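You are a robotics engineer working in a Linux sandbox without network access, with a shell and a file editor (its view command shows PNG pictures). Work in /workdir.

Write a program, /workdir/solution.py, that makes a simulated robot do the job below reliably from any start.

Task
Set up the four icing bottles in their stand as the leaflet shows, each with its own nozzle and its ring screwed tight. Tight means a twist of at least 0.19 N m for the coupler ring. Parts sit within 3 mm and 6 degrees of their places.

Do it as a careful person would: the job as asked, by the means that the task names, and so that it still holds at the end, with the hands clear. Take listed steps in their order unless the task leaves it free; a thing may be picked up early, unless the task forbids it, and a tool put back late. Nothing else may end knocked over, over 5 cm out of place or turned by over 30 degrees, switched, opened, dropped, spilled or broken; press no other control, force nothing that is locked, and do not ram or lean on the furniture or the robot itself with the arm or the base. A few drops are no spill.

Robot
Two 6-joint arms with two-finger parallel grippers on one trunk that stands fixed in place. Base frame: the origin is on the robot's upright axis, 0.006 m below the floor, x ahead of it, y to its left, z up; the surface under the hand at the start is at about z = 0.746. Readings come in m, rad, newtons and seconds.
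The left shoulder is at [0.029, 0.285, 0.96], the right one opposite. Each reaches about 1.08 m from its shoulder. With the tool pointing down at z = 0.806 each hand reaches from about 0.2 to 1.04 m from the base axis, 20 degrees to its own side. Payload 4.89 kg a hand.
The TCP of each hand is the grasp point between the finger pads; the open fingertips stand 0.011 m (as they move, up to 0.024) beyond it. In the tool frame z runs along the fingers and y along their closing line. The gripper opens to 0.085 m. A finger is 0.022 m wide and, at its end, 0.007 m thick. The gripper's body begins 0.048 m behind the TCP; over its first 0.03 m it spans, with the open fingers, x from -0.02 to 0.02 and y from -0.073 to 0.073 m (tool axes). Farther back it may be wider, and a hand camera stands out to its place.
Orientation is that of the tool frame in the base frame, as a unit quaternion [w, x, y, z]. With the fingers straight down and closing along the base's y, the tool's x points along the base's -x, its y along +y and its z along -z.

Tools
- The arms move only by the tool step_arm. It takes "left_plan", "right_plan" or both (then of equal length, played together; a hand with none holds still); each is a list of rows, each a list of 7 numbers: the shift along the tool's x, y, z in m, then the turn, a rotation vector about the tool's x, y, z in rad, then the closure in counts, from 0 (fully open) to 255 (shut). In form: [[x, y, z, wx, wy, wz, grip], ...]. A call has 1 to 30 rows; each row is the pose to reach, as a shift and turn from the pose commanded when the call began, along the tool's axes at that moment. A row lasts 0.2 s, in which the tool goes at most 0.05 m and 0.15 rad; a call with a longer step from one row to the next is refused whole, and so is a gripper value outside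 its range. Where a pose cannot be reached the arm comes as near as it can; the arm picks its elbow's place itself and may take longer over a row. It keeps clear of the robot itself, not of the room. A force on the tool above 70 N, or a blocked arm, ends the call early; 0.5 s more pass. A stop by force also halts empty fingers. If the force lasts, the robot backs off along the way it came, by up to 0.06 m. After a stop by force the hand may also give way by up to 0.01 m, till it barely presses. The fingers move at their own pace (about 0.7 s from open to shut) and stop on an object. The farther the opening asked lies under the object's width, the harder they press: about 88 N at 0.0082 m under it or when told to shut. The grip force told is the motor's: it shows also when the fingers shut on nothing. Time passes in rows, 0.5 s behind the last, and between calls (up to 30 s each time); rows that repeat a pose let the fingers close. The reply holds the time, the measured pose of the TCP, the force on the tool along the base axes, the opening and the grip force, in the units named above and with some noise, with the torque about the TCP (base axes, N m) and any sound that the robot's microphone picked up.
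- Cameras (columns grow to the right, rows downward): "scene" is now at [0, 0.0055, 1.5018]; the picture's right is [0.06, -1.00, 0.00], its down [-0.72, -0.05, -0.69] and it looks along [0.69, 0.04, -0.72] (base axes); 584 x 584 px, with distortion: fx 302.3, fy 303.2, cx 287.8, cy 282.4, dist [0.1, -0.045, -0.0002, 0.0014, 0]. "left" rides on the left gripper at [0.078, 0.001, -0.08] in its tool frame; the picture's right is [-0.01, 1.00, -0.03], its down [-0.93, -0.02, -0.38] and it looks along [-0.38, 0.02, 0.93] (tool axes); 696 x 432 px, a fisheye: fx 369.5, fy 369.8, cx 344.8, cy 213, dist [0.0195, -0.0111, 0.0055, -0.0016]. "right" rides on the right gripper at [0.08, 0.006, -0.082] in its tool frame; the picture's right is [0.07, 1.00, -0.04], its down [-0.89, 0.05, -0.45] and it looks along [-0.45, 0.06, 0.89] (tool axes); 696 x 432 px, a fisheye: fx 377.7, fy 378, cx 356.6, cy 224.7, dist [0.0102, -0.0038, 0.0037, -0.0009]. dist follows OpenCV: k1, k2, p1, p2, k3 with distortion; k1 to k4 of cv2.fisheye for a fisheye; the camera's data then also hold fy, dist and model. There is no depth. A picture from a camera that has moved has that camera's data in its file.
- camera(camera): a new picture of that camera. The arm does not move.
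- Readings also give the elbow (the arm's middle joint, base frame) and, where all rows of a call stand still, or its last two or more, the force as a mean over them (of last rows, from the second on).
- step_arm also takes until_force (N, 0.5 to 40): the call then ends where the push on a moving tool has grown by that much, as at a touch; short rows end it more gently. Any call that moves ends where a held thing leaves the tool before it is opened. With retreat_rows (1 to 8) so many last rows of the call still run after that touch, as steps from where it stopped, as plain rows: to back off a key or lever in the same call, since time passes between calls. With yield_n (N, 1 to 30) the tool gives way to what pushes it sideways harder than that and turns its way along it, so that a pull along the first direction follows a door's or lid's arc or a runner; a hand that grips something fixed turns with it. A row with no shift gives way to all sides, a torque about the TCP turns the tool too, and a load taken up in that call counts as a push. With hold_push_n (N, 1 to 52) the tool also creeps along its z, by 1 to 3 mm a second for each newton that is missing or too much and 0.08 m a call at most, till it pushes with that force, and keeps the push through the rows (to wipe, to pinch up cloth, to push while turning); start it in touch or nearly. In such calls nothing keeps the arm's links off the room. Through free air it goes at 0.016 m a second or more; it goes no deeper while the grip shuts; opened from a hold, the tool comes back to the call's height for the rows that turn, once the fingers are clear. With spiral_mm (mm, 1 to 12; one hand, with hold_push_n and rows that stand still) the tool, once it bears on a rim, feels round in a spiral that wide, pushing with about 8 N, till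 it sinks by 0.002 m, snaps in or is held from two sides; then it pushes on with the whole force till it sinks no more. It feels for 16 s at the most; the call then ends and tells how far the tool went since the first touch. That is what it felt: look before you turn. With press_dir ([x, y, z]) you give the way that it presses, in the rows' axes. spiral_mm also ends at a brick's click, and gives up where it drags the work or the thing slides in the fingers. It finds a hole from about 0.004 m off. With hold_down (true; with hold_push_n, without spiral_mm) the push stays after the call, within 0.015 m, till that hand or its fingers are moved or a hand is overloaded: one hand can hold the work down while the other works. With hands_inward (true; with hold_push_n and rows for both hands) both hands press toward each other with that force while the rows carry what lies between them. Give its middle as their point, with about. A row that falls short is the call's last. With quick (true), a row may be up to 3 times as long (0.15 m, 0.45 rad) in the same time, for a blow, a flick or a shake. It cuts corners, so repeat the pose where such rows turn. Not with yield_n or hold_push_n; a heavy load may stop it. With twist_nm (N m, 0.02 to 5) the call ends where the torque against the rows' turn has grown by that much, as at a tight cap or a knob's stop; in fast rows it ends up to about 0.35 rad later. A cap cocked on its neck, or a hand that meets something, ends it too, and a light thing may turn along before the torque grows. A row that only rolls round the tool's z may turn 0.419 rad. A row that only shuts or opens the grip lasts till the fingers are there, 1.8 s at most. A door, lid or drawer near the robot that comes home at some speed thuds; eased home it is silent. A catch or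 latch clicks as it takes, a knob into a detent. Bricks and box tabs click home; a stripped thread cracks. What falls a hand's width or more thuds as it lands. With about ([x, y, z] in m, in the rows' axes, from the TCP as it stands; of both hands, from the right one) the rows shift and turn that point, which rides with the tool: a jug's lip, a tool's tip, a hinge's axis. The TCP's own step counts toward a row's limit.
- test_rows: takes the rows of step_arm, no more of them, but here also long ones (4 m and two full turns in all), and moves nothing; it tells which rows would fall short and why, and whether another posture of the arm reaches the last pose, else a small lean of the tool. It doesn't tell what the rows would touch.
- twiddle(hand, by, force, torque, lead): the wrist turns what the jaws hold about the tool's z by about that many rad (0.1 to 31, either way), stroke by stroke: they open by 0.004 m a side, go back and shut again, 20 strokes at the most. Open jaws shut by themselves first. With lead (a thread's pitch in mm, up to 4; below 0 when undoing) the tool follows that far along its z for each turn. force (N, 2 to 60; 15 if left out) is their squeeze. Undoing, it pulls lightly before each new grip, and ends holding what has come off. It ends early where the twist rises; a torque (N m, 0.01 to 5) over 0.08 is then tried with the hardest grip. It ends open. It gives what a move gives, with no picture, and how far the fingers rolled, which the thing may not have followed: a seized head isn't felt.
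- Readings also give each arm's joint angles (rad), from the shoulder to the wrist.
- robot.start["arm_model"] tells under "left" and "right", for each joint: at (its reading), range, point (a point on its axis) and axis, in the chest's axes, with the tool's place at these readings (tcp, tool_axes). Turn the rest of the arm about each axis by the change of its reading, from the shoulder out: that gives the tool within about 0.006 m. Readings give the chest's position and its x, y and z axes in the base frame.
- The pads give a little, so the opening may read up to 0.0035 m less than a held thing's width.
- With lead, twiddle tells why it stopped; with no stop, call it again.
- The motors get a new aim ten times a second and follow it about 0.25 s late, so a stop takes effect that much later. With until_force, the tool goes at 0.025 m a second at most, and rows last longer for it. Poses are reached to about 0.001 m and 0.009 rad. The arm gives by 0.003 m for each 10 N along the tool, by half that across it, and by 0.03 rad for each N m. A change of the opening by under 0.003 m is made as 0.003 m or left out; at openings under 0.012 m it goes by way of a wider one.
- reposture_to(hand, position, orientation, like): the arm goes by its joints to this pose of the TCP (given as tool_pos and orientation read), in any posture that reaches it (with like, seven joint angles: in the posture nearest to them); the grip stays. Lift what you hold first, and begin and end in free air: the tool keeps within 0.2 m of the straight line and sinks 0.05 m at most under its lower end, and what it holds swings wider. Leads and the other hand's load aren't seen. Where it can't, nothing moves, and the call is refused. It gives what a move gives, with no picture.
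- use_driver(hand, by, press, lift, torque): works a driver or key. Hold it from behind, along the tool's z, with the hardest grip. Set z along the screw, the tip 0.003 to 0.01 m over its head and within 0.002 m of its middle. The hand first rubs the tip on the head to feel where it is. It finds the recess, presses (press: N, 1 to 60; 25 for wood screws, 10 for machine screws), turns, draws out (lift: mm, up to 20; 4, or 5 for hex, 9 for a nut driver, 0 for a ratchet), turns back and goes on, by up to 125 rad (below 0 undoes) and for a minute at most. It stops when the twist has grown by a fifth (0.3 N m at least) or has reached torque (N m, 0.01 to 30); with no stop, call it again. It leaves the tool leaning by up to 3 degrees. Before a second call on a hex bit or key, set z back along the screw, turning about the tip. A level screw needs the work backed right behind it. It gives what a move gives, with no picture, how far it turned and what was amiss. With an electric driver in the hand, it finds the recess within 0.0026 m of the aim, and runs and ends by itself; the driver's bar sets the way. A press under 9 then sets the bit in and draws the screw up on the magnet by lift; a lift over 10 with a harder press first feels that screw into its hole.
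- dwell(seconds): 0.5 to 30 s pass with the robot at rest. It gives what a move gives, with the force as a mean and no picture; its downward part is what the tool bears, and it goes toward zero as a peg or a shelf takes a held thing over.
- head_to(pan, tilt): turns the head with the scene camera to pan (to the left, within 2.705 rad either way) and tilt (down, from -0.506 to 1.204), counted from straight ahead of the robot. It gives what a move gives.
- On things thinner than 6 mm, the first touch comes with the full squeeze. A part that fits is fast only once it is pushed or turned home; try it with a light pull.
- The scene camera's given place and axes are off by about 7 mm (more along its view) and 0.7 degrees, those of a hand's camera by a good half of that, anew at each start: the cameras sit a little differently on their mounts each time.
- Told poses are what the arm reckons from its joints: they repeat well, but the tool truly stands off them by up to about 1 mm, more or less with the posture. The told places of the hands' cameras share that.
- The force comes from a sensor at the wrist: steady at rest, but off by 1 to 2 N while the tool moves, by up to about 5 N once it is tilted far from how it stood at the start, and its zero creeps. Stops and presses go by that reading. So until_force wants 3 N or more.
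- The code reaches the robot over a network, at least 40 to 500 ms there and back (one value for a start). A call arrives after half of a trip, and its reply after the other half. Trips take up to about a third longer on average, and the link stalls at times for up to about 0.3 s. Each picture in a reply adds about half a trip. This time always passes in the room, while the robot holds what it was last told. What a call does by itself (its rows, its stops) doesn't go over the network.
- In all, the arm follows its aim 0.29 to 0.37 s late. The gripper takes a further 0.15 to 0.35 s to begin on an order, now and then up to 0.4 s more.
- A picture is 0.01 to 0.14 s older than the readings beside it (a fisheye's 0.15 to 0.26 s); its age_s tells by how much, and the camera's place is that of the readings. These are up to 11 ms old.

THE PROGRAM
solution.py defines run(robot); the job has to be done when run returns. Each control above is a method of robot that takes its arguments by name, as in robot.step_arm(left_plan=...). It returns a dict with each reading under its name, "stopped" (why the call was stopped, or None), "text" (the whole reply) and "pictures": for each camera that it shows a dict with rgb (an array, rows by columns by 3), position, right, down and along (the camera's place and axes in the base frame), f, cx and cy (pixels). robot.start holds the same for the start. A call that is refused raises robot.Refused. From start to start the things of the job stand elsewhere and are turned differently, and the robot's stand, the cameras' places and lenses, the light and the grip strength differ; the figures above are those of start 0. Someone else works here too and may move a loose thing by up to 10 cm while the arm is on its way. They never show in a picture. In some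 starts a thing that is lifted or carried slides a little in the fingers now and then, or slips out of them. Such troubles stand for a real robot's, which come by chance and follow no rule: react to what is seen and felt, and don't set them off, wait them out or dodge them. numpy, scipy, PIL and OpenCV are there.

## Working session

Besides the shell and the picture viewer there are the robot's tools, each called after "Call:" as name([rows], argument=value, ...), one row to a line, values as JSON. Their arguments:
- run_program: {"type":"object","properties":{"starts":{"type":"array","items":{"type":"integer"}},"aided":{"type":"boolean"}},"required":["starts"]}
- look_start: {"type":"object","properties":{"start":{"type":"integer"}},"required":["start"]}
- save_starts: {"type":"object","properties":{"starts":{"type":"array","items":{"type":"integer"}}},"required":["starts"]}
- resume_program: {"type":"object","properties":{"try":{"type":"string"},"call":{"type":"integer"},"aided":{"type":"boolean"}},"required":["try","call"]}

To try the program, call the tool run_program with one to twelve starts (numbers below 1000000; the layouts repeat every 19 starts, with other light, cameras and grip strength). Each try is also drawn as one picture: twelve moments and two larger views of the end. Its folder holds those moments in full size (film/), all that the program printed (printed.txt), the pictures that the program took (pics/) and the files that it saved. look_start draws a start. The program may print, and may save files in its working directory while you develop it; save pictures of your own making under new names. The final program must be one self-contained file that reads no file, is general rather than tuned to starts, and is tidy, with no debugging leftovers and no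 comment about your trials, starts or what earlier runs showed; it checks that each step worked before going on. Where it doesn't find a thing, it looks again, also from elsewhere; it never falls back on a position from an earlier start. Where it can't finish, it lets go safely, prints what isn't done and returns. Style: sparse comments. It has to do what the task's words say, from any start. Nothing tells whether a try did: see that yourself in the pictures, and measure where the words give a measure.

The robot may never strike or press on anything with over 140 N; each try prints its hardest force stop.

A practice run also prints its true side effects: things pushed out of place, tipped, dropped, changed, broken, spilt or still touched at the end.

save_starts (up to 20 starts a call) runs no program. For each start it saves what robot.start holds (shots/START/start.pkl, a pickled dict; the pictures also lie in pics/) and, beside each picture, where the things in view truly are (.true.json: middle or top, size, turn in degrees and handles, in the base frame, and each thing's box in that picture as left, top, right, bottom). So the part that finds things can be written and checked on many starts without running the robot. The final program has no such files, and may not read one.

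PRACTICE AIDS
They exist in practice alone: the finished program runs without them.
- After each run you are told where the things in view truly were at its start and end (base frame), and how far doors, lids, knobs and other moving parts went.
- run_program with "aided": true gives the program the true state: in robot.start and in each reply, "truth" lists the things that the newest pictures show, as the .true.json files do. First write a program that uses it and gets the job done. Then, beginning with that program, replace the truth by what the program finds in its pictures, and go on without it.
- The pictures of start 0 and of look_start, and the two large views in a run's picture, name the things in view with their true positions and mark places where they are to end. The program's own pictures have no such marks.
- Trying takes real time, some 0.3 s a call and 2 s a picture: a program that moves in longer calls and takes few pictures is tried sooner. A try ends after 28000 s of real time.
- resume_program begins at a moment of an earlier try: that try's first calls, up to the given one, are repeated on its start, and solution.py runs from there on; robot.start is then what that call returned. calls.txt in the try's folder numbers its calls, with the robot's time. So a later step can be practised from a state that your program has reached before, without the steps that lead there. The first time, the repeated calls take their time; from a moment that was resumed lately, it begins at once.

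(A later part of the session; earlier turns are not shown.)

Call:
run_program(starts=[51,56,77,87,96,98,99,100,102,106,109,113], aided=true)

```text
start 51: the program ran to its end; ended at 905 s after 348 calls; force stops 0; side effects: none; picture: runs/018_start51/film.png
truly, at the start (base frame, m): bottle stand middle [0.558, 0.072, 0.76], turned 2.0 degrees; blue icing bottle middle [0.685, 0.267, 0.804], turned -66.0 degrees; green icing bottle middle [0.616, 0.405, 0.804], turned -57.0 degrees; pink icing bottle middle [0.769, 0.358, 0.804], turned -113.0 degrees; yellow icing bottle middle [0.615, 0.269, 0.804], turned -56.0 degrees; round icing nozzle middle [0.782, -0.376, 0.752], turned 173.0 degrees; star icing nozzle middle [0.733, -0.236, 0.774], turned -116.0 degrees; petal icing nozzle middle [0.843, -0.335, 0.766], turned -74.0 degrees; drop icing nozzle middle [0.823, -0.181, 0.754], turned 103.0 degrees; coupler ring middle [0.619, -0.224, 0.762], turned 88.0 degrees; coupler ring middle [0.522, -0.334, 0.748], turned -43.0 degrees; coupler ring middle [0.567, -0.228, 0.762], turned 91.0 degrees; coupler ring middle [0.621, -0.392, 0.752], turned 172.0 degrees; nozzle pan middle [0.713, -0.295, 0.752], turned -82.0 degrees; bottle pan middle [0.671, 0.352, 0.747], turned -89.0 degrees
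truly, at the end (base frame, m): bottle stand middle [0.559, 0.07, 0.76], turned 3.0 degrees; blue icing bottle middle [0.454, 0.077, 0.812], turned -87.0 degrees; green icing bottle middle [0.523, 0.081, 0.812], turned 3.0 degrees; pink icing bottle middle [0.592, 0.084, 0.812], turned -87.0 degrees; yellow icing bottle middle [0.663, 0.088, 0.812], turned -87.0 degrees; round icing nozzle middle [0.454, 0.077, 0.883], turned 26.0 degrees; star icing nozzle middle [0.523, 0.08, 0.882], turned -83.0 degrees; petal icing nozzle middle [0.593, 0.084, 0.884], turned -36.0 degrees; drop icing nozzle middle [0.663, 0.088, 0.88], turned 95.0 degrees; coupler ring middle [0.454, 0.077, 0.86], turned -124.0 degrees; coupler ring middle [0.522, -0.334, 0.748], turned -43.0 degrees; coupler ring middle [0.567, -0.228, 0.762], turned 91.0 degrees; coupler ring middle [0.621, -0.392, 0.752], turned 172.0 degrees; bottle pan middle [0.671, 0.352, 0.747], turned -89.0 degrees
Trying again: the white ring is not where it was let go.
Trying again: the right hand did not arrive: there is no clear way.
Trying again: the right hand did not arrive: there is no clear way.
Trying again: the right hand did not arrive: there is no clear way.
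Trying again: the right hand did not arrive: there is no clear way.
Trying again: the right hand did not arrive: there is no clear way.
Trying again: the right hand did not arrive: there is no clear way.
Trying again: the right hand did not arrive: there is no clear way.
Trying again: the right hand did not arrive: there is no clear way.
Trying again: the right hand did not arrive: there is no clear way.
Trying again: the right hand did not arrive: there is no clear way.
Stopping: all tries with the white ring have failed.
Not done: the ring of the blue bottle is not tight; the ring of the green bottle is not tight; the ring of the pink bottle is not tight; the ring of the yellow bottle is not tight.

start 56: the program ran to its end; ended at 1498 s after 445 calls; force stops 0; side effects: none; picture: runs/018_start56/film.png
truly, at the start (base frame, m): bottle stand middle [0.695, 0.076, 0.75], turned 170.0 degrees; blue icing bottle middle [0.809, 0.413, 0.794], turned -148.0 degrees; green icing bottle middle [0.501, 0.311, 0.79], turned 96.0 degrees; pink icing bottle middle [0.871, 0.447, 0.794], turned -18.0 degrees; yellow icing bottle middle [0.745, 0.396, 0.794], turned 122.0 degrees; round icing nozzle middle [0.806, -0.328, 0.742], turned 51.0 degrees; star icing nozzle middle [0.824, -0.287, 0.764], turned -107.0 degrees; petal icing nozzle middle [0.746, -0.214, 0.766], turned 16.0 degrees; drop icing nozzle middle [0.921, -0.281, 0.752], turned 71.0 degrees; coupler ring middle [0.571, -0.318, 0.738], turned 161.0 degrees; coupler ring middle [0.682, -0.142, 0.752], turned -21.0 degrees; coupler ring middle [0.62, -0.165, 0.752], turned 147.0 degrees; coupler ring middle [0.675, -0.361, 0.75], turned -82.0 degrees; bottle pan middle [0.783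, 0.366, 0.737], turned -86.0 degrees; nozzle pan middle [0.777, -0.247, 0.742], turned -85.0 degrees
truly, at the end (base frame, m): bottle stand middle [0.696, 0.071, 0.75], turned 172.0 degrees; blue icing bottle middle [0.798, 0.044, 0.802], turned 169.0 degrees; green icing bottle middle [0.729, 0.053, 0.802], turned 79.0 degrees; pink icing bottle middle [0.66, 0.062, 0.802], turned -101.0 degrees; yellow icing bottle middle [0.591, 0.071, 0.802], turned 82.0 degrees; round icing nozzle middle [0.798, 0.044, 0.873], turned -105.0 degrees; star icing nozzle middle [0.73, 0.053, 0.872], turned -89.0 degrees; petal icing nozzle middle [0.66, 0.063, 0.874], turned 45.0 degrees; drop icing nozzle middle [0.592, 0.07, 0.87], turned 110.0 degrees; coupler ring middle [0.591, 0.071, 0.85], turned -42.0 degrees; coupler ring middle [0.729, 0.053, 0.849], turned -14.0 degrees; coupler ring middle [0.798, 0.044, 0.849], turned 142.0 degrees; coupler ring middle [0.66, 0.062, 0.849], turned -69.0 degrees; nozzle pan middle [0.777, -0.247, 0.742], turned -85.0 degrees; bottle pan middle [0.783, 0.366, 0.737], turned -86.0 degrees
Trying again: the white ring is not where it was let go.
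Trying again: the right hand did not arrive: there is no clear way.
Trying again: the right hand did not arrive: there is no clear way.
Trying again: the right hand did not arrive: there is no clear way.
Trying again: the right hand did not arrive: there is no clear way.
Trying again: the right hand did not arrive: there is no clear way.
Trying again: the right hand did not arrive: there is no clear way.
Trying again: the right hand did not arrive: there is no clear way.
Trying again: the right hand did not arrive: there is no clear way.
Trying again: the right hand did not arrive: there is no clear way.
Trying again: the right hand did not arrive: there is no clear way.
Stopping: all tries with the white ring have failed.
Not done: the ring of the yellow bottle is not tight.

start 77: the program ran to its end; ended at 1096 s after 346 calls; force stops 0; side effects: none; picture: runs/018_start77/film.png
truly, at the start (base frame, m): bottle stand middle [0.673, 0.167, 0.763], turned 139.0 degrees; blue icing bottle middle [0.662, 0.457, 0.807], turned 32.0 degrees; green icing bottle middle [0.477, 0.331, 0.803], turned 119.0 degrees; pink icing bottle middle [0.672, 0.374, 0.807], turned -160.0 degrees; yellow icing bottle middle [0.732, 0.484, 0.807], turned 134.0 degrees; round icing nozzle middle [0.969, -0.18, 0.768], turned 38.0 degrees; star icing nozzle middle [0.962, -0.024, 0.767], turned -12.0 degrees; petal icing nozzle middle [0.88, -0.174, 0.779], turned -170.0 degrees; drop icing nozzle middle [0.881, 0.018, 0.761], turned -111.0 degrees; coupler ring middle [0.794, -0.251, 0.762], turned -91.0 degrees; coupler ring middle [0.762, -0.133, 0.765], turned 92.0 degrees; coupler ring middle [0.715, -0.068, 0.765], turned 30.0 degrees; coupler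 ring middle [0.625, -0.165, 0.751], turned -3.0 degrees; nozzle pan middle [0.836, -0.139, 0.754], turned -81.0 degrees; bottle pan middle [0.703, 0.468, 0.75], turned -81.0 degrees; leaflet middle [1.031, 0.267, 0.876], turned -78.0 degrees
truly, at the end (base frame, m): bottle stand middle [0.673, 0.166, 0.763], turned 139.0 degrees; blue icing bottle middle [0.744, 0.088, 0.815], turned -44.0 degrees; green icing bottle middle [0.691, 0.134, 0.815], turned 136.0 degrees; pink icing bottle middle [0.637, 0.179, 0.815], turned 139.0 degrees; yellow icing bottle middle [0.584, 0.225, 0.815], turned 139.0 degrees; round icing nozzle middle [0.744, 0.088, 0.886], turned 55.0 degrees; star icing nozzle middle [0.691, 0.134, 0.885], turned -7.0 degrees; petal icing nozzle middle [0.637, 0.179, 0.887], turned -134.0 degrees; drop icing nozzle middle [0.584, 0.225, 0.883], turned -84.0 degrees; coupler ring middle [0.584, 0.225, 0.862], turned 88.0 degrees; coupler ring middle [0.691, 0.134, 0.861], turned 112.0 degrees; coupler ring middle [0.637, 0.179, 0.861], turned 45.0 degrees; coupler ring middle [0.744, 0.088, 0.861], turned 8.0 degrees; bottle pan middle [0.703, 0.468, 0.75], turned -81.0 degrees; leaflet middle [1.031, 0.267, 0.876], turned -78.0 degrees
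Trying again: the ring is not yet tight.
Trying again: the right hand did not arrive: there is no clear way.
Trying again: the right hand did not arrive: there is no clear way.
Trying again: the right hand did not arrive: there is no clear way.
Trying again: the right hand did not arrive: there is no clear way.
Trying again: the right hand did not arrive: there is no clear way.
Trying again: the right hand did not arrive: there is no clear way.
Trying again: the right hand did not arrive: there is no clear way.
Trying again: the right hand did not arrive: there is no clear way.
Trying again: the right hand did not arrive: there is no clear way.
Trying again: the right hand did not arrive: there is no clear way.
Stopping: all tries with the white ring have failed.
Not done: the ring of the yellow bottle is not tight.

start 87: the program ran to its end; ended at 1198 s after 394 calls; force stops 0; side effects: none; picture: runs/018_start87/film.png
truly, at the start (base frame, m): bottle stand middle [0.594, -0.031, 0.755], turned 143.0 degrees; blue icing bottle middle [0.737, 0.192, 0.799], turned 105.0 degrees; green icing bottle middle [0.669, 0.255, 0.799], turned -141.0 degrees; pink icing bottle middle [0.534, 0.214, 0.799], turned 55.0 degrees; yellow icing bottle middle [0.611, 0.289, 0.799], turned -138.0 degrees; round icing nozzle middle [0.792, -0.232, 0.756], turned -71.0 degrees; star icing nozzle middle [0.67, -0.266, 0.769], turned -163.0 degrees; petal icing nozzle middle [0.784, -0.458, 0.753], turned -14.0 degrees; drop icing nozzle middle [0.833, -0.41, 0.749], turned -57.0 degrees; coupler ring middle [0.497, -0.272, 0.743], turned -143.0 degrees; coupler ring middle [0.601, -0.433, 0.753], turned -145.0 degrees; coupler ring middle [0.591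, -0.261, 0.757], turned 34.0 degrees; coupler ring middle [0.509, -0.405, 0.743], turned -7.0 degrees; bottle pan middle [0.652, 0.22, 0.742], turned -95.0 degrees; nozzle pan middle [0.703, -0.37, 0.747], turned -96.0 degrees; leaflet middle [1.006, -0.023, 0.868], turned -89.0 degrees
truly, at the end (base frame, m): bottle stand middle [0.594, -0.031, 0.755], turned 143.0 degrees; blue icing bottle middle [0.671, -0.104, 0.807], turned 50.0 degrees; green icing bottle middle [0.615, -0.063, 0.807], turned -130.0 degrees; pink icing bottle middle [0.558, -0.021, 0.807], turned 50.0 degrees; yellow icing bottle middle [0.501, 0.021, 0.807], turned -126.0 degrees; round icing nozzle middle [0.67, -0.104, 0.878], turned -77.0 degrees; star icing nozzle middle [0.615, -0.062, 0.877], turned -178.0 degrees; petal icing nozzle middle [0.559, -0.021, 0.879], turned -86.0 degrees; drop icing nozzle middle [0.502, 0.021, 0.875], turned -114.0 degrees; coupler ring middle [0.615, -0.063, 0.853], turned -128.0 degrees; coupler ring middle [0.501, 0.021, 0.854], turned 31.0 degrees; coupler ring middle [0.671, -0.104, 0.853], turned 43.0 degrees; coupler ring middle [0.558, -0.021, 0.853], turned 39.0 degrees; bottle pan middle [0.652, 0.22, 0.742], turned -95.0 degrees
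Trying again: the ring is not yet tight.
Trying again: the right hand did not arrive: there is no clear way.
Trying again: the right hand did not arrive: there is no clear way.
Trying again: the right hand did not arrive: there is no clear way.
Trying again: the right hand did not arrive: there is no clear way.
Trying again: the right hand did not arrive: there is no clear way.
Trying again: the right hand did not arrive: there is no clear way.
Trying again: the right hand did not arrive: there is no clear way.
Trying again: the right hand did not arrive: there is no clear way.
Trying again: the right hand did not arrive: there is no clear way.
Trying again: the right hand did not arrive: there is no clear way.
Stopping: all tries with the white ring have failed.
Not done: the ring of the yellow bottle is not tight.

start 96: the program ran to its end; ended at 563 s after 234 calls; force stops 0; side effects: none; picture: runs/018_start96/film.png
truly, at the start (base frame, m): bottle stand middle [0.673, 0.167, 0.763], turned 139.0 degrees; blue icing bottle middle [0.662, 0.457, 0.807], turned 32.0 degrees; green icing bottle middle [0.477, 0.331, 0.803], turned 119.0 degrees; pink icing bottle middle [0.672, 0.374, 0.807], turned -160.0 degrees; yellow icing bottle middle [0.732, 0.484, 0.807], turned 134.0 degrees; round icing nozzle middle [0.969, -0.18, 0.768], turned 38.0 degrees; star icing nozzle middle [0.962, -0.024, 0.767], turned -12.0 degrees; petal icing nozzle middle [0.88, -0.174, 0.779], turned -170.0 degrees; drop icing nozzle middle [0.881, 0.018, 0.761], turned -111.0 degrees; coupler ring middle [0.794, -0.251, 0.762], turned -91.0 degrees; coupler ring middle [0.762, -0.133, 0.765], turned 92.0 degrees; coupler ring middle [0.715, -0.068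, 0.765], turned 30.0 degrees; coupler ring middle [0.625, -0.165, 0.751], turned -3.0 degrees; bottle pan middle [0.703, 0.468, 0.75], turned -81.0 degrees; nozzle pan middle [0.836, -0.139, 0.754], turned -81.0 degrees
truly, at the end (base frame, m): bottle stand middle [0.683, 0.154, 0.763], turned 138.0 degrees; blue icing bottle middle [0.751, 0.075, 0.815], turned -42.0 degrees; green icing bottle middle [0.7, 0.121, 0.815], turned 139.0 degrees; pink icing bottle middle [0.647, 0.167, 0.815], turned 138.0 degrees; yellow icing bottle middle [0.595, 0.213, 0.815], turned 138.0 degrees; round icing nozzle middle [0.751, 0.074, 0.886], turned 60.0 degrees; star icing nozzle middle [0.7, 0.121, 0.885], turned -4.0 degrees; petal icing nozzle middle [0.647, 0.168, 0.887], turned -133.0 degrees; drop icing nozzle middle [0.595, 0.213, 0.883], turned -83.0 degrees; coupler ring middle [0.794, -0.251, 0.762], turned -91.0 degrees; coupler ring middle [0.762, -0.133, 0.765], turned 92.0 degrees; coupler ring middle [0.751, 0.075, 0.862], turned -173.0 degrees; coupler ring middle [0.625, -0.165, 0.751], turned -3.0 degrees; nozzle pan middle [0.836, -0.139, 0.754], turned -81.0 degrees; leaflet middle [1.031, 0.267, 0.876], turned -78.0 degrees; bottle pan middle [0.703, 0.468, 0.75], turned -81.0 degrees
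Trying again: the white ring is not where it was let go.
Trying again: the right hand did not arrive: there is no clear way.
Trying again: the right hand did not arrive: there is no clear way.
Trying again: the right hand did not arrive: there is no clear way.
Trying again: the right hand did not arrive: there is no clear way.
Trying again: the right hand did not arrive: there is no clear way.
Trying again: the right hand did not arrive: there is no clear way.
Trying again: the right hand did not arrive: there is no clear way.
Trying again: the right hand did not arrive: there is no clear way.
Trying again: the right hand did not arrive: there is no clear way.
Trying again: the right hand did not arrive: there is no clear way.
Stopping: all tries with the white ring have failed.
Not done: the ring of the blue bottle is not tight; the ring of the green bottle is not tight; the ring of the pink bottle is not tight; the ring of the yellow bottle is not tight.

start 98: the program ran to its end; ended at 752 s after 301 calls; force stops 0; side effects: none; picture: runs/018_start98/film.png
truly, at the start (base frame, m): bottle stand middle [0.5, 0.084, 0.768], turned 87.0 degrees; blue icing bottle middle [0.771, 0.482, 0.812], turned -177.0 degrees; green icing bottle middle [0.654, 0.508, 0.812], turned 67.0 degrees; pink icing bottle middle [0.667, 0.393, 0.812], turned 5.0 degrees; yellow icing bottle middle [0.833, 0.423, 0.812], turned 10.0 degrees; round icing nozzle middle [0.699, -0.127, 0.769], turned 46.0 degrees; star icing nozzle middle [0.802, -0.3, 0.761], turned 84.0 degrees; petal icing nozzle middle [0.779, -0.348, 0.761], turned -52.0 degrees; drop icing nozzle middle [0.806, -0.128, 0.758], turned -42.0 degrees; coupler ring middle [0.646,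 -0.281, 0.77], turned -27.0 degrees; coupler ring middle [0.556, -0.315, 0.76], turned 150.0 degrees; coupler ring middle [0.58, -0.206, 0.77], turned -102.0 degrees; coupler ring middle [0.485, -0.235, 0.756], turned 22.0 degrees; nozzle pan middle [0.687, -0.256, 0.76], turned -100.0 degrees
truly, at the end (base frame, m): bottle stand middle [0.5, 0.084, 0.768], turned 87.0 degrees; blue icing bottle middle [0.483, -0.021, 0.82], turned 177.0 degrees; green icing bottle middle [0.485, 0.051, 0.82], turned -93.0 degrees; pink icing bottle middle [0.49, 0.12, 0.82], turned -3.0 degrees; yellow icing bottle middle [0.494, 0.19, 0.82], turned -3.0 degrees; round icing nozzle middle [0.484, -0.021, 0.891], turned 37.0 degrees; star icing nozzle middle [0.485, 0.051, 0.89], turned 12.0 degrees; petal icing nozzle middle [0.779, -0.348, 0.761], turned -52.0 degrees; drop icing nozzle middle [0.806, -0.128, 0.758], turned -42.0 degrees; coupler ring middle [0.646, -0.281, 0.77], turned -27.0 degrees; coupler ring middle [0.556, -0.315, 0.76], turned 150.0 degrees; coupler ring middle [0.58, -0.206, 0.77], turned -102.0 degrees; coupler ring middle [0.485, -0.235, 0.756], turned 22.0 degrees; sprinkles jar middle [0.574, -0.668, 0.783], turned -89.0 degrees; candle box middle [0.428, -0.815, 0.769], turned -139.0 degrees; sugar pearl jar middle [0.53, -0.84, 0.783], turned -82.0 degrees
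Trying again: the gold nozzle lies badly in the fingers.
Stopping: the gold nozzle is nowhere to be seen.
Not done: the gold nozzle is not in its place; the black nozzle is not in its place; the red nozzle is not in its place; the ring of the blue bottle is not tight; the ring of the green bottle is not tight; the ring of the pink bottle is not tight; the ring of the yellow bottle is not tight.

start 99: the program ran to its end; ended at 760 s after 264 calls; force stops 0; side effects: none; picture: runs/018_start99/film.png
truly, at the start (base frame, m): bottle stand middle [0.662, 0.19, 0.761], turned 6.0 degrees; blue icing bottle middle [0.624, 0.428, 0.805], turned 100.0 degrees; green icing bottle middle [0.525, 0.39, 0.801], turned 7.0 degrees; pink icing bottle middle [0.845, 0.495, 0.805], turned 141.0 degrees; yellow icing bottle middle [0.776, 0.584, 0.805], turned 102.0 degrees; round icing nozzle middle [0.948, -0.173, 0.758], turned 29.0 degrees; star icing nozzle middle [0.737, -0.052, 0.775], turned -4.0 degrees; petal icing nozzle middle [0.856, -0.245, 0.777], turned 176.0 degrees; drop icing nozzle middle [0.878, -0.137, 0.773], turned 120.0 degrees; coupler ring middle [0.627, -0.101, 0.756], turned 9.0 degrees; coupler ring middle [0.785, -0.144, 0.763], turned -51.0 degrees; coupler ring middle [0.703, -0.13, 0.763], turned -137.0 degrees; coupler ring middle [0.661, -0.226, 0.749], turned -35.0 degrees; bottle pan middle [0.723, 0.511, 0.748], turned -73.0 degrees; nozzle pan middle [0.832, -0.128, 0.753], turned -62.0 degrees
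truly, at the end (base frame, m): bottle stand middle [0.662, 0.189, 0.761], turned 7.0 degrees; blue icing bottle middle [0.557, 0.19, 0.813], turned 96.0 degrees; green icing bottle middle [0.626, 0.198, 0.813], turned 7.0 degrees; pink icing bottle middle [0.695, 0.206, 0.813], turned 97.0 degrees; yellow icing bottle middle [0.764, 0.214, 0.813], turned -174.0 degrees; round icing nozzle middle [0.557, 0.189, 0.884], turned 118.0 degrees; star icing nozzle middle [0.626, 0.198, 0.883], turned 18.0 degrees; petal icing nozzle middle [0.696, 0.206, 0.885], turned -151.0 degrees; drop icing nozzle middle [0.764, 0.213, 0.881], turned 117.0 degrees; coupler ring middle [0.557, 0.19, 0.86], turned 147.0 degrees; coupler ring middle [0.785, -0.144, 0.763], turned -51.0 degrees; coupler ring middle [0.703, -0.13, 0.763], turned -137.0 degrees; coupler ring middle [0.661, -0.226, 0.749], turned -35.0 degrees; bottle pan middle [0.723, 0.511, 0.748], turned -73.0 degrees; nozzle pan middle [0.832, -0.128, 0.753], turned -62.0 degrees
Trying again: the ring is not yet tight.
Trying again: the right hand did not arrive: there is no clear way.
Trying again: the right hand did not arrive: there is no clear way.
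Trying again: the right hand did not arrive: there is no clear way.
Trying again: the right hand did not arrive: there is no clear way.
Trying again: the right hand did not arrive: there is no clear way.
Trying again: the right hand did not arrive: there is no clear way.
Trying again: the right hand did not arrive: there is no clear way.
Trying again: the right hand did not arrive: there is no clear way.
Trying again: the right hand did not arrive: there is no clear way.
Trying again: the right hand did not arrive: there is no clear way.
Stopping: all tries with the white ring have failed.
Not done: the ring of the blue bottle is not tight; the ring of the green bottle is not tight; the ring of the pink bottle is not tight; the ring of the yellow bottle is not tight.

start 100: the program ran to its end; ended at 1503 s after 405 calls; force stops 0; side effects: none; picture: runs/018_start100/film.png
truly, at the start (base frame, m): bottle stand middle [0.519, 0.07, 0.762], turned -67.0 degrees; blue icing bottle middle [0.567, 0.463, 0.806], turned 152.0 degrees; green icing bottle middle [0.699, 0.379, 0.806], turned -3.0 degrees; pink icing bottle middle [0.641, 0.414, 0.806], turned 48.0 degrees; yellow icing bottle middle [0.538, 0.402, 0.806], turned 154.0 degrees; round icing nozzle middle [0.661, -0.139, 0.777], turned 144.0 degrees; star icing nozzle middle [0.747, -0.145, 0.766], turned 23.0 degrees; petal icing nozzle middle [0.692, -0.19, 0.778], turned 6.0 degrees; drop icing nozzle middle [0.6, -0.165, 0.774], turned 48.0 degrees; coupler ring middle [0.578, -0.36, 0.759], turned 107.0 degrees; coupler ring middle [0.42, -0.223, 0.75], turned 10.0 degrees; coupler ring middle [0.547, -0.292, 0.764], turned 75.0 degrees; coupler ring middle [0.456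, -0.322, 0.75], turned -43.0 degrees; nozzle pan middle [0.648, -0.239, 0.754], turned -73.0 degrees; bottle pan middle [0.628, 0.387, 0.749], turned -96.0 degrees; leaflet middle [0.936, 0.066, 0.875], turned -90.0 degrees
truly, at the end (base frame, m): bottle stand middle [0.518, 0.07, 0.762], turned -68.0 degrees; blue icing bottle middle [0.491, 0.173, 0.814], turned 109.0 degrees; green icing bottle middle [0.517, 0.109, 0.814], turned -68.0 degrees; pink icing bottle middle [0.543, 0.043, 0.814], turned 22.0 degrees; yellow icing bottle middle [0.569, -0.022, 0.814], turned 112.0 degrees; round icing nozzle middle [0.491, 0.173, 0.885], turned 163.0 degrees; star icing nozzle middle [0.482, 0.109, 0.791], turned 3.0 degrees; petal icing nozzle middle [0.543, 0.043, 0.886], turned 19.0 degrees; drop icing nozzle middle [0.57, -0.022, 0.882], turned 51.0 degrees; coupler ring middle [0.578, -0.36, 0.759], turned 107.0 degrees; coupler ring middle [0.491, 0.173, 0.86], turned 52.0 degrees; coupler ring middle [0.418, 0.386, 0.75], turned 66.0 degrees; coupler ring middle [0.456, -0.322, 0.75], turned -43.0 degrees; bottle pan middle [0.628, 0.387, 0.749], turned -96.0 degrees; sprinkles jar middle [0.532, -0.767, 0.777], turned -114.0 degrees; candle box middle [0.418, -0.867, 0.754], turned -100.0 degrees
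Trying again: the gold nozzle does not sit in its place.
Trying again: the gold nozzle is no longer where it was.
Trying again: neither hand can get at the gold nozzle.
Trying again: neither hand can get at the gold nozzle.
Trying again: neither hand can get at the gold nozzle.
Trying again: neither hand can get at the gold nozzle.
Trying again: neither hand can get at the gold nozzle.
Trying again: neither hand can get at the gold nozzle.
Trying again: neither hand can get at the gold nozzle.
Trying again: neither hand can get at the gold nozzle.
Trying again: neither hand can get at the gold nozzle.
Trying again: neither hand can get at the gold nozzle.
Stopping: all tries with the gold nozzle have failed.
Not done: the gold nozzle is not in its place; the ring of the green bottle is not tight; the ring of the pink bottle is not tight; the ring of the yellow bottle is not tight.

start 102: the program ran to its end; ended at 1202 s after 361 calls; force stops 0; side effects: none; picture: runs/018_start102/film.png
truly, at the start (base frame, m): bottle stand middle [0.619, 0.081, 0.761], turned 8.0 degrees; blue icing bottle middle [0.848, 0.3, 0.805], turned -102.0 degrees; green icing bottle middle [0.577, 0.485, 0.801], turned -8.0 degrees; pink icing bottle middle [0.738, 0.375, 0.805], turned -139.0 degrees; yellow icing bottle middle [0.438, 0.329, 0.801], turned 66.0 degrees; round icing nozzle middle [0.679, -0.15, 0.776], turned -151.0 degrees; star icing nozzle middle [0.8, -0.201, 0.765], turned 99.0 degrees; petal icing nozzle middle [0.764, -0.118, 0.75], turned 158.0 degrees; drop icing nozzle middle [0.663, -0.347, 0.763], turned 96.0 degrees; coupler ring middle [0.476, -0.118, 0.749], turned 138.0 degrees; coupler ring middle [0.477, -0.212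, 0.749], turned -100.0 degrees; coupler ring middle [0.553, -0.189, 0.763], turned 87.0 degrees; coupler ring middle [0.536, -0.315, 0.761], turned -176.0 degrees; nozzle pan middle [0.661, -0.261, 0.752], turned -96.0 degrees; bottle pan middle [0.756, 0.389, 0.748], turned -100.0 degrees
truly, at the end (base frame, m): bottle stand middle [0.619, 0.081, 0.761], turned 8.0 degrees; blue icing bottle middle [0.513, 0.079, 0.813], turned -85.0 degrees; green icing bottle middle [0.583, 0.089, 0.813], turned -85.0 degrees; pink icing bottle middle [0.652, 0.099, 0.813], turned -175.0 degrees; yellow icing bottle middle [0.721, 0.109, 0.813], turned 5.0 degrees; round icing nozzle middle [0.514, 0.079, 0.884], turned -146.0 degrees; star icing nozzle middle [0.583, 0.089, 0.883], turned 104.0 degrees; petal icing nozzle middle [0.652, 0.099, 0.885], turned -13.0 degrees; drop icing nozzle middle [0.721, 0.109, 0.881], turned 117.0 degrees; coupler ring middle [0.652, 0.099, 0.859], turned 165.0 degrees; coupler ring middle [0.721, 0.109, 0.859], turned -62.0 degrees; coupler ring middle [0.583, 0.089, 0.859], turned 113.0 degrees; coupler ring middle [0.513, 0.079, 0.859], turned -120.0 degrees; sprinkles jar middle [0.464, -0.714, 0.775], turned -90.0 degrees; label feeder middle [0.601, -0.727, 0.778], turned -91.0 degrees; sugar pearl jar middle [0.502, -0.847, 0.775], turned -145.0 degrees
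All four bottles are set up.

start 106: the program ran to its end; ended at 1348 s after 410 calls; force stops 0; side effects: none; picture: runs/018_start106/film.png
truly, at the start (base frame, m): bottle stand middle [0.594, -0.031, 0.755], turned 143.0 degrees; blue icing bottle middle [0.736, 0.192, 0.799], turned 105.0 degrees; green icing bottle middle [0.669, 0.256, 0.799], turned -141.0 degrees; pink icing bottle middle [0.534, 0.214, 0.799], turned 55.0 degrees; yellow icing bottle middle [0.611, 0.289, 0.799], turned -138.0 degrees; round icing nozzle middle [0.793, -0.232, 0.756], turned -71.0 degrees; star icing nozzle middle [0.67, -0.266, 0.769], turned -163.0 degrees; petal icing nozzle middle [0.784, -0.46, 0.753], turned -12.0 degrees; drop icing nozzle middle [0.833, -0.421, 0.749], turned -91.0 degrees; coupler ring middle [0.497, -0.272, 0.743], turned -143.0 degrees; coupler ring middle [0.601, -0.433, 0.753], turned -145.0 degrees; coupler ring middle [0.591, -0.261, 0.757], turned 34.0 degrees; coupler ring middle [0.509, -0.405, 0.743], turned -7.0 degrees; bottle pan middle [0.651, 0.22, 0.742], turned -95.0 degrees; nozzle pan middle [0.704, -0.37, 0.747], turned -96.0 degrees
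truly, at the end (base frame, m): bottle stand middle [0.606, -0.046, 0.755], turned 145.0 degrees; blue icing bottle middle [0.684, -0.118, 0.807], turned 52.0 degrees; green icing bottle middle [0.627, -0.078, 0.807], turned -128.0 degrees; pink icing bottle middle [0.57, -0.037, 0.807], turned 52.0 degrees; yellow icing bottle middle [0.512, 0.003, 0.807], turned -125.0 degrees; round icing nozzle middle [0.684, -0.119, 0.878], turned -70.0 degrees; star icing nozzle middle [0.627, -0.078, 0.877], turned -174.0 degrees; petal icing nozzle middle [0.57, -0.038, 0.879], turned -98.0 degrees; drop icing nozzle middle [0.511, 0.003, 0.875], turned -49.0 degrees; coupler ring middle [0.57, -0.037, 0.853], turned -114.0 degrees; coupler ring middle [0.512, 0.003, 0.854], turned 34.0 degrees; coupler ring middle [0.627, -0.078, 0.853], turned 46.0 degrees; coupler ring middle [0.684, -0.118, 0.853], turned 34.0 degrees; bottle pan middle [0.652, 0.22, 0.742], turned -95.0 degrees; nozzle pan middle [0.703, -0.37, 0.747], turned -96.0 degrees
Trying again: the white ring is not where it was let go.
Trying again: the right hand did not arrive: there is no clear way.
Trying again: the right hand did not arrive: there is no clear way.
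Trying again: the right hand did not arrive: there is no clear way.
Trying again: the right hand did not arrive: there is no clear way.
Trying again: the right hand did not arrive: there is no clear way.
Trying again: the right hand did not arrive: there is no clear way.
Trying again: the right hand did not arrive: there is no clear way.
Trying again: the right hand did not arrive: there is no clear way.
Trying again: the right hand did not arrive: there is no clear way.
Trying again: the right hand did not arrive: there is no clear way.
Stopping: all tries with the white ring have failed.
Not done: the ring of the yellow bottle is not tight.

start 109: the program ran to its end; ended at 1397 s after 445 calls; force stops 0; side effects: none; picture: runs/018_start109/film.png
truly, at the start (base frame, m): bottle stand middle [0.681, -0.008, 0.755], turned -5.0 degrees; blue icing bottle middle [0.744, 0.247, 0.799], turned 105.0 degrees; green icing bottle middle [0.595, 0.332, 0.799], turned 170.0 degrees; pink icing bottle middle [0.624, 0.425, 0.799], turned 171.0 degrees; yellow icing bottle middle [0.814, 0.245, 0.799], turned 20.0 degrees; round icing nozzle middle [0.721, -0.323, 0.77], turned 83.0 degrees; star icing nozzle middle [0.827, -0.398, 0.748], turned 179.0 degrees; petal icing nozzle middle [0.756, -0.208, 0.771], turned 54.0 degrees; drop icing nozzle middle [0.872, -0.276, 0.757], turned 153.0 degrees; coupler ring middle [0.631, -0.299, 0.757], turned -170.0 degrees; coupler ring middle [0.682, -0.404, 0.747], turned 99.0 degrees; coupler ring middle [0.539, -0.331, 0.743], turned -169.0 degrees; coupler ring middle [0.587, -0.199, 0.743], turned -57.0 degrees; bottle pan middle [0.713, 0.327, 0.742], turned -117.0 degrees; nozzle pan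 middle [0.74, -0.317, 0.747], turned -84.0 degrees
truly, at the end (base frame, m): bottle stand middle [0.683, -0.019, 0.755], turned -9.0 degrees; blue icing bottle middle [0.581, 0.01, 0.807], turned 78.0 degrees; green icing bottle middle [0.651, -0.001, 0.807], turned 78.0 degrees; pink icing bottle middle [0.72, -0.012, 0.807], turned -102.0 degrees; yellow icing bottle middle [0.79, -0.023, 0.807], turned -9.0 degrees; round icing nozzle middle [0.582, 0.01, 0.878], turned 80.0 degrees; star icing nozzle middle [0.651, -0.001, 0.877], turned 138.0 degrees; petal icing nozzle middle [0.72, -0.013, 0.879], turned 62.0 degrees; drop icing nozzle middle [0.79, -0.024, 0.875], turned 109.0 degrees; coupler ring middle [0.581, 0.01, 0.854], turned -147.0 degrees; coupler ring middle [0.79, -0.023, 0.855], turned -131.0 degrees; coupler ring middle [0.651, -0.001, 0.854], turned -106.0 degrees; coupler ring middle [0.72, -0.012, 0.854], turned -48.0 degrees; leaflet middle [1.053, -0.065, 0.868], turned -91.0 degrees; nozzle pan middle [0.74, -0.317, 0.747], turned -84.0 degrees; bottle pan middle [0.713, 0.327, 0.742], turned -117.0 degrees
Trying again: the gold nozzle does not sit in its place.
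Trying again: the fingers did not get the gold nozzle.
Trying again: the white ring is not where it was let go.
Trying again: the right hand did not arrive: there is no clear way.
Trying again: the right hand did not arrive: there is no clear way.
Trying again: the right hand did not arrive: there is no clear way.
Trying again: the right hand did not arrive: there is no clear way.
Trying again: the right hand did not arrive: there is no clear way.
Trying again: the right hand did not arrive: there is no clear way.
Trying again: the right hand did not arrive: there is no clear way.
Trying again: the right hand did not arrive: there is no clear way.
Trying again: the right hand did not arrive: there is no clear way.
Trying again: the right hand did not arrive: there is no clear way.
Stopping: all tries with the white ring have failed.
Not done: the ring of the yellow bottle is not tight.

start 113: the program ran to its end; ended at 828 s after 301 calls; force stops 0; side effects: none; picture: runs/018_start113/film.png
truly, at the start (base frame, m): bottle stand middle [0.695, 0.076, 0.75], turned 170.0 degrees; blue icing bottle middle [0.809, 0.413, 0.794], turned -148.0 degrees; green icing bottle middle [0.501, 0.311, 0.79], turned 96.0 degrees; pink icing bottle middle [0.871, 0.447, 0.794], turned -18.0 degrees; yellow icing bottle middle [0.745, 0.396, 0.794], turned 122.0 degrees; round icing nozzle middle [0.807, -0.323, 0.747], turned 1.0 degrees; star icing nozzle middle [0.824, -0.287, 0.764], turned -107.0 degrees; petal icing nozzle middle [0.746, -0.214, 0.766], turned 16.0 degrees; drop icing nozzle middle [0.921, -0.281, 0.752], turned 71.0 degrees; coupler ring middle [0.571, -0.318, 0.738], turned 161.0 degrees; coupler ring middle [0.682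, -0.142, 0.752], turned -21.0 degrees; coupler ring middle [0.62, -0.165, 0.752], turned 147.0 degrees; coupler ring middle [0.675, -0.361, 0.75], turned -82.0 degrees; nozzle pan middle [0.777, -0.247, 0.742], turned -85.0 degrees
truly, at the end (base frame, m): bottle stand middle [0.703, 0.063, 0.75], turned 167.0 degrees; blue icing bottle middle [0.803, 0.026, 0.802], turned 166.0 degrees; green icing bottle middle [0.734, 0.042, 0.802], turned 77.0 degrees; pink icing bottle middle [0.667, 0.057, 0.802], turned -103.0 degrees; yellow icing bottle middle [0.598, 0.073, 0.802], turned 77.0 degrees; round icing nozzle middle [0.803, 0.026, 0.873], turned -119.0 degrees; star icing nozzle middle [0.735, 0.042, 0.872], turned -91.0 degrees; petal icing nozzle middle [0.667, 0.057, 0.874], turned 39.0 degrees; drop icing nozzle middle [0.598, 0.073, 0.87], turned 103.0 degrees; coupler ring middle [0.571, -0.318, 0.738], turned 161.0 degrees; coupler ring middle [0.682, -0.142, 0.752], turned -21.0 degrees; coupler ring middle [0.803, 0.026, 0.849], turned 158.0 degrees; coupler ring middle [0.734, 0.042, 0.85], turned 58.0 degrees; nozzle pan middle [0.777, -0.247, 0.742], turned -85.0 degrees; leaflet middle [1.066, 0.018, 0.863], turned -90.0 degrees; bottle pan middle [0.783, 0.366, 0.737], turned -86.0 degrees
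Trying again: the white ring is not where it was let go.
Trying again: the right hand did not arrive: there is no clear way.
Trying again: the right hand did not arrive: there is no clear way.
Trying again: the right hand did not arrive: there is no clear way.
Trying again: the right hand did not arrive: there is no clear way.
Trying again: the right hand did not arrive: there is no clear way.
Trying again: the right hand did not arrive: there is no clear way.
Trying again: the right hand did not arrive: there is no clear way.
Trying again: the right hand did not arrive: there is no clear way.
Trying again: the right hand did not arrive: there is no clear way.
Trying again: the right hand did not arrive: there is no clear way.
Stopping: all tries with the white ring have failed.
Not done: the ring of the green bottle is not tight; the ring of the pink bottle is not tight; the ring of the yellow bottle is not tight.
```

```bash
cd /workdir && for s in 96 99 113; do echo == $s; grep -nE "twiddle|stroke|home\?|TEXT|inspect|PRINT" runs/018_start$s/log.txt | grep -v "no clear way" | cut -c1-230 | head -30; done
```

```text
== 96
113:[200] twiddle 16.406 None [0.7446 0.0876 0.8808] [0.2 0.1 1. ]
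114:[201] TEXT right hand out of reach, approached as far as the arm can: row 7 (row 7: joint 6 at its end (1 is at the shoulder); short by 0.001 m and 0.087 rad)
115:[203] TEXT right hand out of reach, approached as far as the arm can: row 2 (row 2: joint 6 at its end (1 is at the shoulder); short by 0.002 m and 0.052 rad)
116:[203] stroke it fell short -0.002 0.036 [-0.7  1.9  0.7] [0.14 0.   0.02]
117:[205] TEXT right hand out of reach, approached as far as the arm can: row 2 (row 2: joint 6 at its end (1 is at the shoulder); short by 0.002 m and 0.07 rad)
118:[207] TEXT right hand out of reach, approached as far as the arm can: row 2 (row 2: joint 6 at its end (1 is at the shoulder); short by 0.002 m and 0.052 rad)
119:[207] stroke it fell short -0.002 0.036 [-0.8  1.5  0.9] [ 0.03 -0.04 -0.02]
120:[209] TEXT right hand out of reach, approached as far as the arm can: row 2 (row 2: joint 6 at its end (1 is at the shoulder); short by 0.002 m and 0.07 rad)
121:[211] TEXT right hand out of reach, approached as far as the arm can: row 2 (row 2: joint 6 at its end (1 is at the shoulder); short by 0.002 m and 0.052 rad)
122:[211] stroke it fell short 0.000 0.036 [-3.3  4.3  2.7] [ 0.1   0.09 -0.03]
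123:[213] TEXT right hand out of reach, approached as far as the arm can: row 2 (row 2: joint 6 at its end (1 is at the shoulder); short by 0.002 m and 0.07 rad)
124:[215] TEXT right hand out of reach, approached as far as the arm can: row 2 (row 2: joint 6 at its end (1 is at the shoulder); short by 0.002 m and 0.052 rad)
125:[215] stroke it fell short -0.002 0.036 [-5.5  6.3  4.8] [ 0.33  0.14 -0.04]
126:[217] TEXT right hand out of reach, approached as far as the arm can: row 2 (row 2: joint 6 at its end (1 is at the shoulder); short by 0.002 m and 0.07 rad)
127:[219] TEXT right hand out of reach, approached as far as the arm can: row 2 (row 2: joint 6 at its end (1 is at the shoulder); short by 0.002 m and 0.052 rad)
128:[219] stroke it fell short 0.006 0.036 [-6.2  7.2  6. ] [0.26 0.2  0.05]
129:[221] TEXT right hand out of reach, approached as far as the arm can: row 2 (row 2: joint 6 at its end (1 is at the shoulder); short by 0.002 m and 0.07 rad)
130:[223] TEXT right hand out of reach, approached as far as the arm can: row 2 (row 2: joint 6 at its end (1 is at the shoulder); short by 0.002 m and 0.052 rad)
131:[223] stroke it fell short 0.004 0.036 [-5.1  7.6  8.2] [ 0.12  0.07 -0.01]
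132:[225] TEXT right hand out of reach, approached as far as the arm can: row 2 (row 2: joint 6 at its end (1 is at the shoulder); short by 0.002 m and 0.07 rad)
133:[227] TEXT right hand out of reach, approached as far as the arm can: row 2 (row 2: joint 6 at its end (1 is at the shoulder); short by 0.002 m and 0.052 rad)
134:[227] stroke it fell short -0.000 0.036 [-5.5  7.5  8.6] [ 0.25  0.14 -0.03]
135:[229] TEXT right hand out of reach, approached as far as the arm can: row 2 (row 2: joint 6 at its end (1 is at the shoulder); short by 0.002 m and 0.07 rad)
136:[231] TEXT right hand out of reach, approached as far as the arm can: row 2 (row 2: joint 6 at its end (1 is at the shoulder); short by 0.002 m and 0.052 rad)
137:[231] stroke it fell short -0.002 0.036 [-5.5  6.8  7.8] [ 0.26  0.13 -0.04]
139:[234] home? [ 0.0229  0.0026 -0.9464] 0.164 0.119
140:[234] inspect [0. 0. 0.] 0.000 0.000
141:[234] PRINT Trying again: the white ring is not where it was let go.
152:[234] PRINT Stopping: all tries with the white ring have failed.
153:[234] PRINT Not done: the ring of the blue bottle is not tight; the ring of the green bottle is not tight; the ring of the pink bottle is not tight; the ring of the yellow bottle is not tight.
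== 99
109:[205] inspect [ 0.3 -0.2 -4.4] 0.445 0.827
121:[230] twiddle 16.842 None [0.556  0.1913 0.8785] [ 0.3  0.1 -0.2]
122:[231] TEXT right hand out of reach, approached as far as the arm can: row 9 (row 9: joint 6 at its end (1 is at the shoulder); short by 0.002 m and 0.087 rad)
123:[233] TEXT right hand out of reach, approached as far as the arm can: row 2 (row 2: joint 6 at its end (1 is at the shoulder); short by 0.002 m and 0.052 rad)
124:[233] stroke it fell short -0.002 0.035 [-1.6  0.9  0.8] [0.18 0.17 0.06]
125:[235] TEXT right hand out of reach, approached as far as the arm can: row 2 (row 2: joint 6 at its end (1 is at the shoulder); short by 0.002 m and 0.07 rad)
126:[237] TEXT right hand out of reach, approached as far as the arm can: row 2 (row 2: joint 6 at its end (1 is at the shoulder); short by 0.002 m and 0.052 rad)
127:[237] stroke it fell short 0.000 0.035 [-0.6  1.9  0.3] [0.14 0.05 0.01]
128:[239] TEXT right hand out of reach, approached as far as the arm can: row 2 (row 2: joint 6 at its end (1 is at the shoulder); short by 0.002 m and 0.07 rad)
129:[241] TEXT right hand out of reach, approached as far as the arm can: row 2 (row 2: joint 6 at its end (1 is at the shoulder); short by 0.002 m and 0.052 rad)
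130:[241] stroke it fell short -0.000 0.036 [-1.7  1.   0.5] [-0.03  0.18  0.02]
131:[243] TEXT right hand out of reach, approached as far as the arm can: row 2 (row 2: joint 6 at its end (1 is at the shoulder); short by 0.002 m and 0.07 rad)
132:[245] TEXT right hand out of reach, approached as far as the arm can: row 2 (row 2: joint 6 at its end (1 is at the shoulder); short by 0.002 m and 0.052 rad)
133:[245] stroke it fell short 0.000 0.036 [-1.9  4.8  2.5] [0.16 0.25 0.  ]
134:[247] TEXT right hand out of reach, approached as far as the arm can: row 2 (row 2: joint 6 at its end (1 is at the shoulder); short by 0.001 m and 0.07 rad)
135:[249] TEXT right hand out of reach, approached as far as the arm can: row 2 (row 2: joint 6 at its end (1 is at the shoulder); short by 0.002 m and 0.052 rad)
136:[249] stroke it fell short 0.006 0.036 [-3.1  5.6  3.6] [0.24 0.34 0.05]
137:[251] TEXT right hand out of reach, approached as far as the arm can: row 2 (row 2: joint 6 at its end (1 is at the shoulder); short by 0.002 m and 0.07 rad)
138:[253] TEXT right hand out of reach, approached as far as the arm can: row 2 (row 2: joint 6 at its end (1 is at the shoulder); short by 0.002 m and 0.052 rad)
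139:[253] stroke it fell short 0.004 0.035 [-8.1  8.   8.3] [0.34 0.3  0.08]
140:[255] TEXT right hand out of reach, approached as far as the arm can: row 1 (row 1: joint 6 at its end (1 is at the shoulder); short by 0.004 m and 0.035 rad)
141:[257] TEXT right hand out of reach, approached as far as the arm can: row 2 (row 2: joint 6 at its end (1 is at the shoulder); short by 0.002 m and 0.052 rad)
142:[257] stroke it fell short 0.002 0.035 [-5.5  6.4  6.2] [0.14 0.35 0.02]
143:[259] TEXT right hand out of reach, approached as far as the arm can: row 2 (row 2: joint 6 at its end (1 is at the shoulder); short by 0.002 m and 0.087 rad)
144:[261] TEXT right hand out of reach, approached as far as the arm can: row 2 (row 2: joint 6 at its end (1 is at the shoulder); short by 0.002 m and 0.052 rad)
145:[261] stroke it fell short -0.000 0.035 [-5.1  7.6  6.1] [0.19 0.43 0.08]
147:[264] home? [0.  0.  2.3] 0.186 0.761
149:[264] PRINT Trying again: the ring is not yet tight.
160:[264] PRINT Stopping: all tries with the white ring have failed.
161:[264] PRINT Not done: the ring of the blue bottle is not tight; the ring of the green bottle is not tight; the ring of the pink bottle is not tight; the ring of the yellow bottle is not tight.
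== 113
113:[207] twiddle 16.842 None [0.7969 0.0457 0.8687] [-0.1  0.3 -0.4]
114:[210] stroke None 0.896 0.036 [-0.1 -0.4 -0.3] [ 0.03 -0.03  0.01]
115:[214] stroke None 0.900 0.035 [-0.5 -0.3 -0.4] [-0.01 -0.11  0.1 ]
116:[218] stroke stopped in row 14 (right hand): the torque grew by the amount asked; the commanded pose is now the measured one 0.323 0.036 [-0.6  0.1 -0.5] [-0.08 -0.05 -0.03]
118:[221] home? [-0.0622 -0.0353  0.8292] 0.500 0.797
128:[245] inspect [-0.1 -2.  -4.5] 0.236 0.768
137:[262] inspect [ 1.4 -0.6 -4.5] 0.543 0.862
141:[267] twiddle 16.842 None [0.7286 0.0585 0.8688] [-0.5  0.1 -0.3]
142:[268] TEXT right hand out of reach, approached as far as the arm can: row 9 (row 9: joint 6 at its end (1 is at the shoulder); short by 0.002 m and 0.105 rad)
143:[270] TEXT right hand out of reach, approached as far as the arm can: row 2 (row 2: joint 6 at its end (1 is at the shoulder); short by 0.002 m and 0.052 rad)
144:[270] stroke it fell short 0.008 0.036 [-1.4  3.2  0.3] [ 0.14 -0.06  0.  ]
145:[272] TEXT right hand out of reach, approached as far as the arm can: row 2 (row 2: joint 6 at its end (1 is at the shoulder); short by 0.002 m and 0.07 rad)
146:[274] TEXT right hand out of reach, approached as far as the arm can: row 2 (row 2: joint 6 at its end (1 is at the shoulder); short by 0.002 m and 0.052 rad)
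147:[274] stroke it fell short 0.006 0.036 [-0.4  4.  -0.3] [ 0.21 -0.01 -0.01]
148:[276] TEXT right hand out of reach, approached as far as the arm can: row 2 (row 2: joint 6 at its end (1 is at the shoulder); short by 0.002 m and 0.07 rad)
149:[278] TEXT right hand out of reach, approached as far as the arm can: row 2 (row 2: joint 6 at its end (1 is at the shoulder); short by 0.002 m and 0.052 rad)
150:[278] stroke it fell short 0.006 0.036 [-1.9  4.   2.6] [ 0.15 -0.05 -0.01]
151:[280] TEXT right hand out of reach, approached as far as the arm can: row 2 (row 2: joint 6 at its end (1 is at the shoulder); short by 0.002 m and 0.07 rad)
152:[282] TEXT right hand out of reach, approached as far as the arm can: row 2 (row 2: joint 6 at its end (1 is at the shoulder); short by 0.002 m and 0.052 rad)
153:[282] stroke it fell short 0.000 0.036 [-2.6  5.4  3.7] [ 0.12  0.07 -0.03]
154:[284] TEXT right hand out of reach, approached as far as the arm can: row 2 (row 2: joint 6 at its end (1 is at the shoulder); short by 0.002 m and 0.07 rad)
155:[286] TEXT right hand out of reach, approached as far as the arm can: row 2 (row 2: joint 6 at its end (1 is at the shoulder); short by 0.002 m and 0.052 rad)
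156:[286] stroke it fell short -0.000 0.036 [-2.8  5.9  3.6] [ 0.2   0.   -0.06]
157:[288] TEXT right hand out of reach, approached as far as the arm can: row 2 (row 2: joint 6 at its end (1 is at the shoulder); short by 0.002 m and 0.07 rad)
158:[290] TEXT right hand out of reach, approached as far as the arm can: row 2 (row 2: joint 6 at its end (1 is at the shoulder); short by 0.002 m and 0.052 rad)
159:[290] stroke it fell short -0.000 0.036 [-2.1  5.2  4.3] [ 0.04  0.   -0.05]
160:[292] TEXT right hand out of reach, approached as far as the arm can: row 2 (row 2: joint 6 at its end (1 is at the shoulder); short by 0.002 m and 0.07 rad)
161:[294] TEXT right hand out of reach, approached as far as the arm can: row 2 (row 2: joint 6 at its end (1 is at the shoulder); short by 0.002 m and 0.052 rad)
162:[294] stroke it fell short -0.000 0.036 [-3.7  4.1  4. ] [ 0.09  0.04 -0.04]
163:[296] TEXT right hand out of reach, approached as far as the arm can: row 2 (row 2: joint 6 at its end (1 is at the shoulder); short by 0.002 m and 0.07 rad)
```

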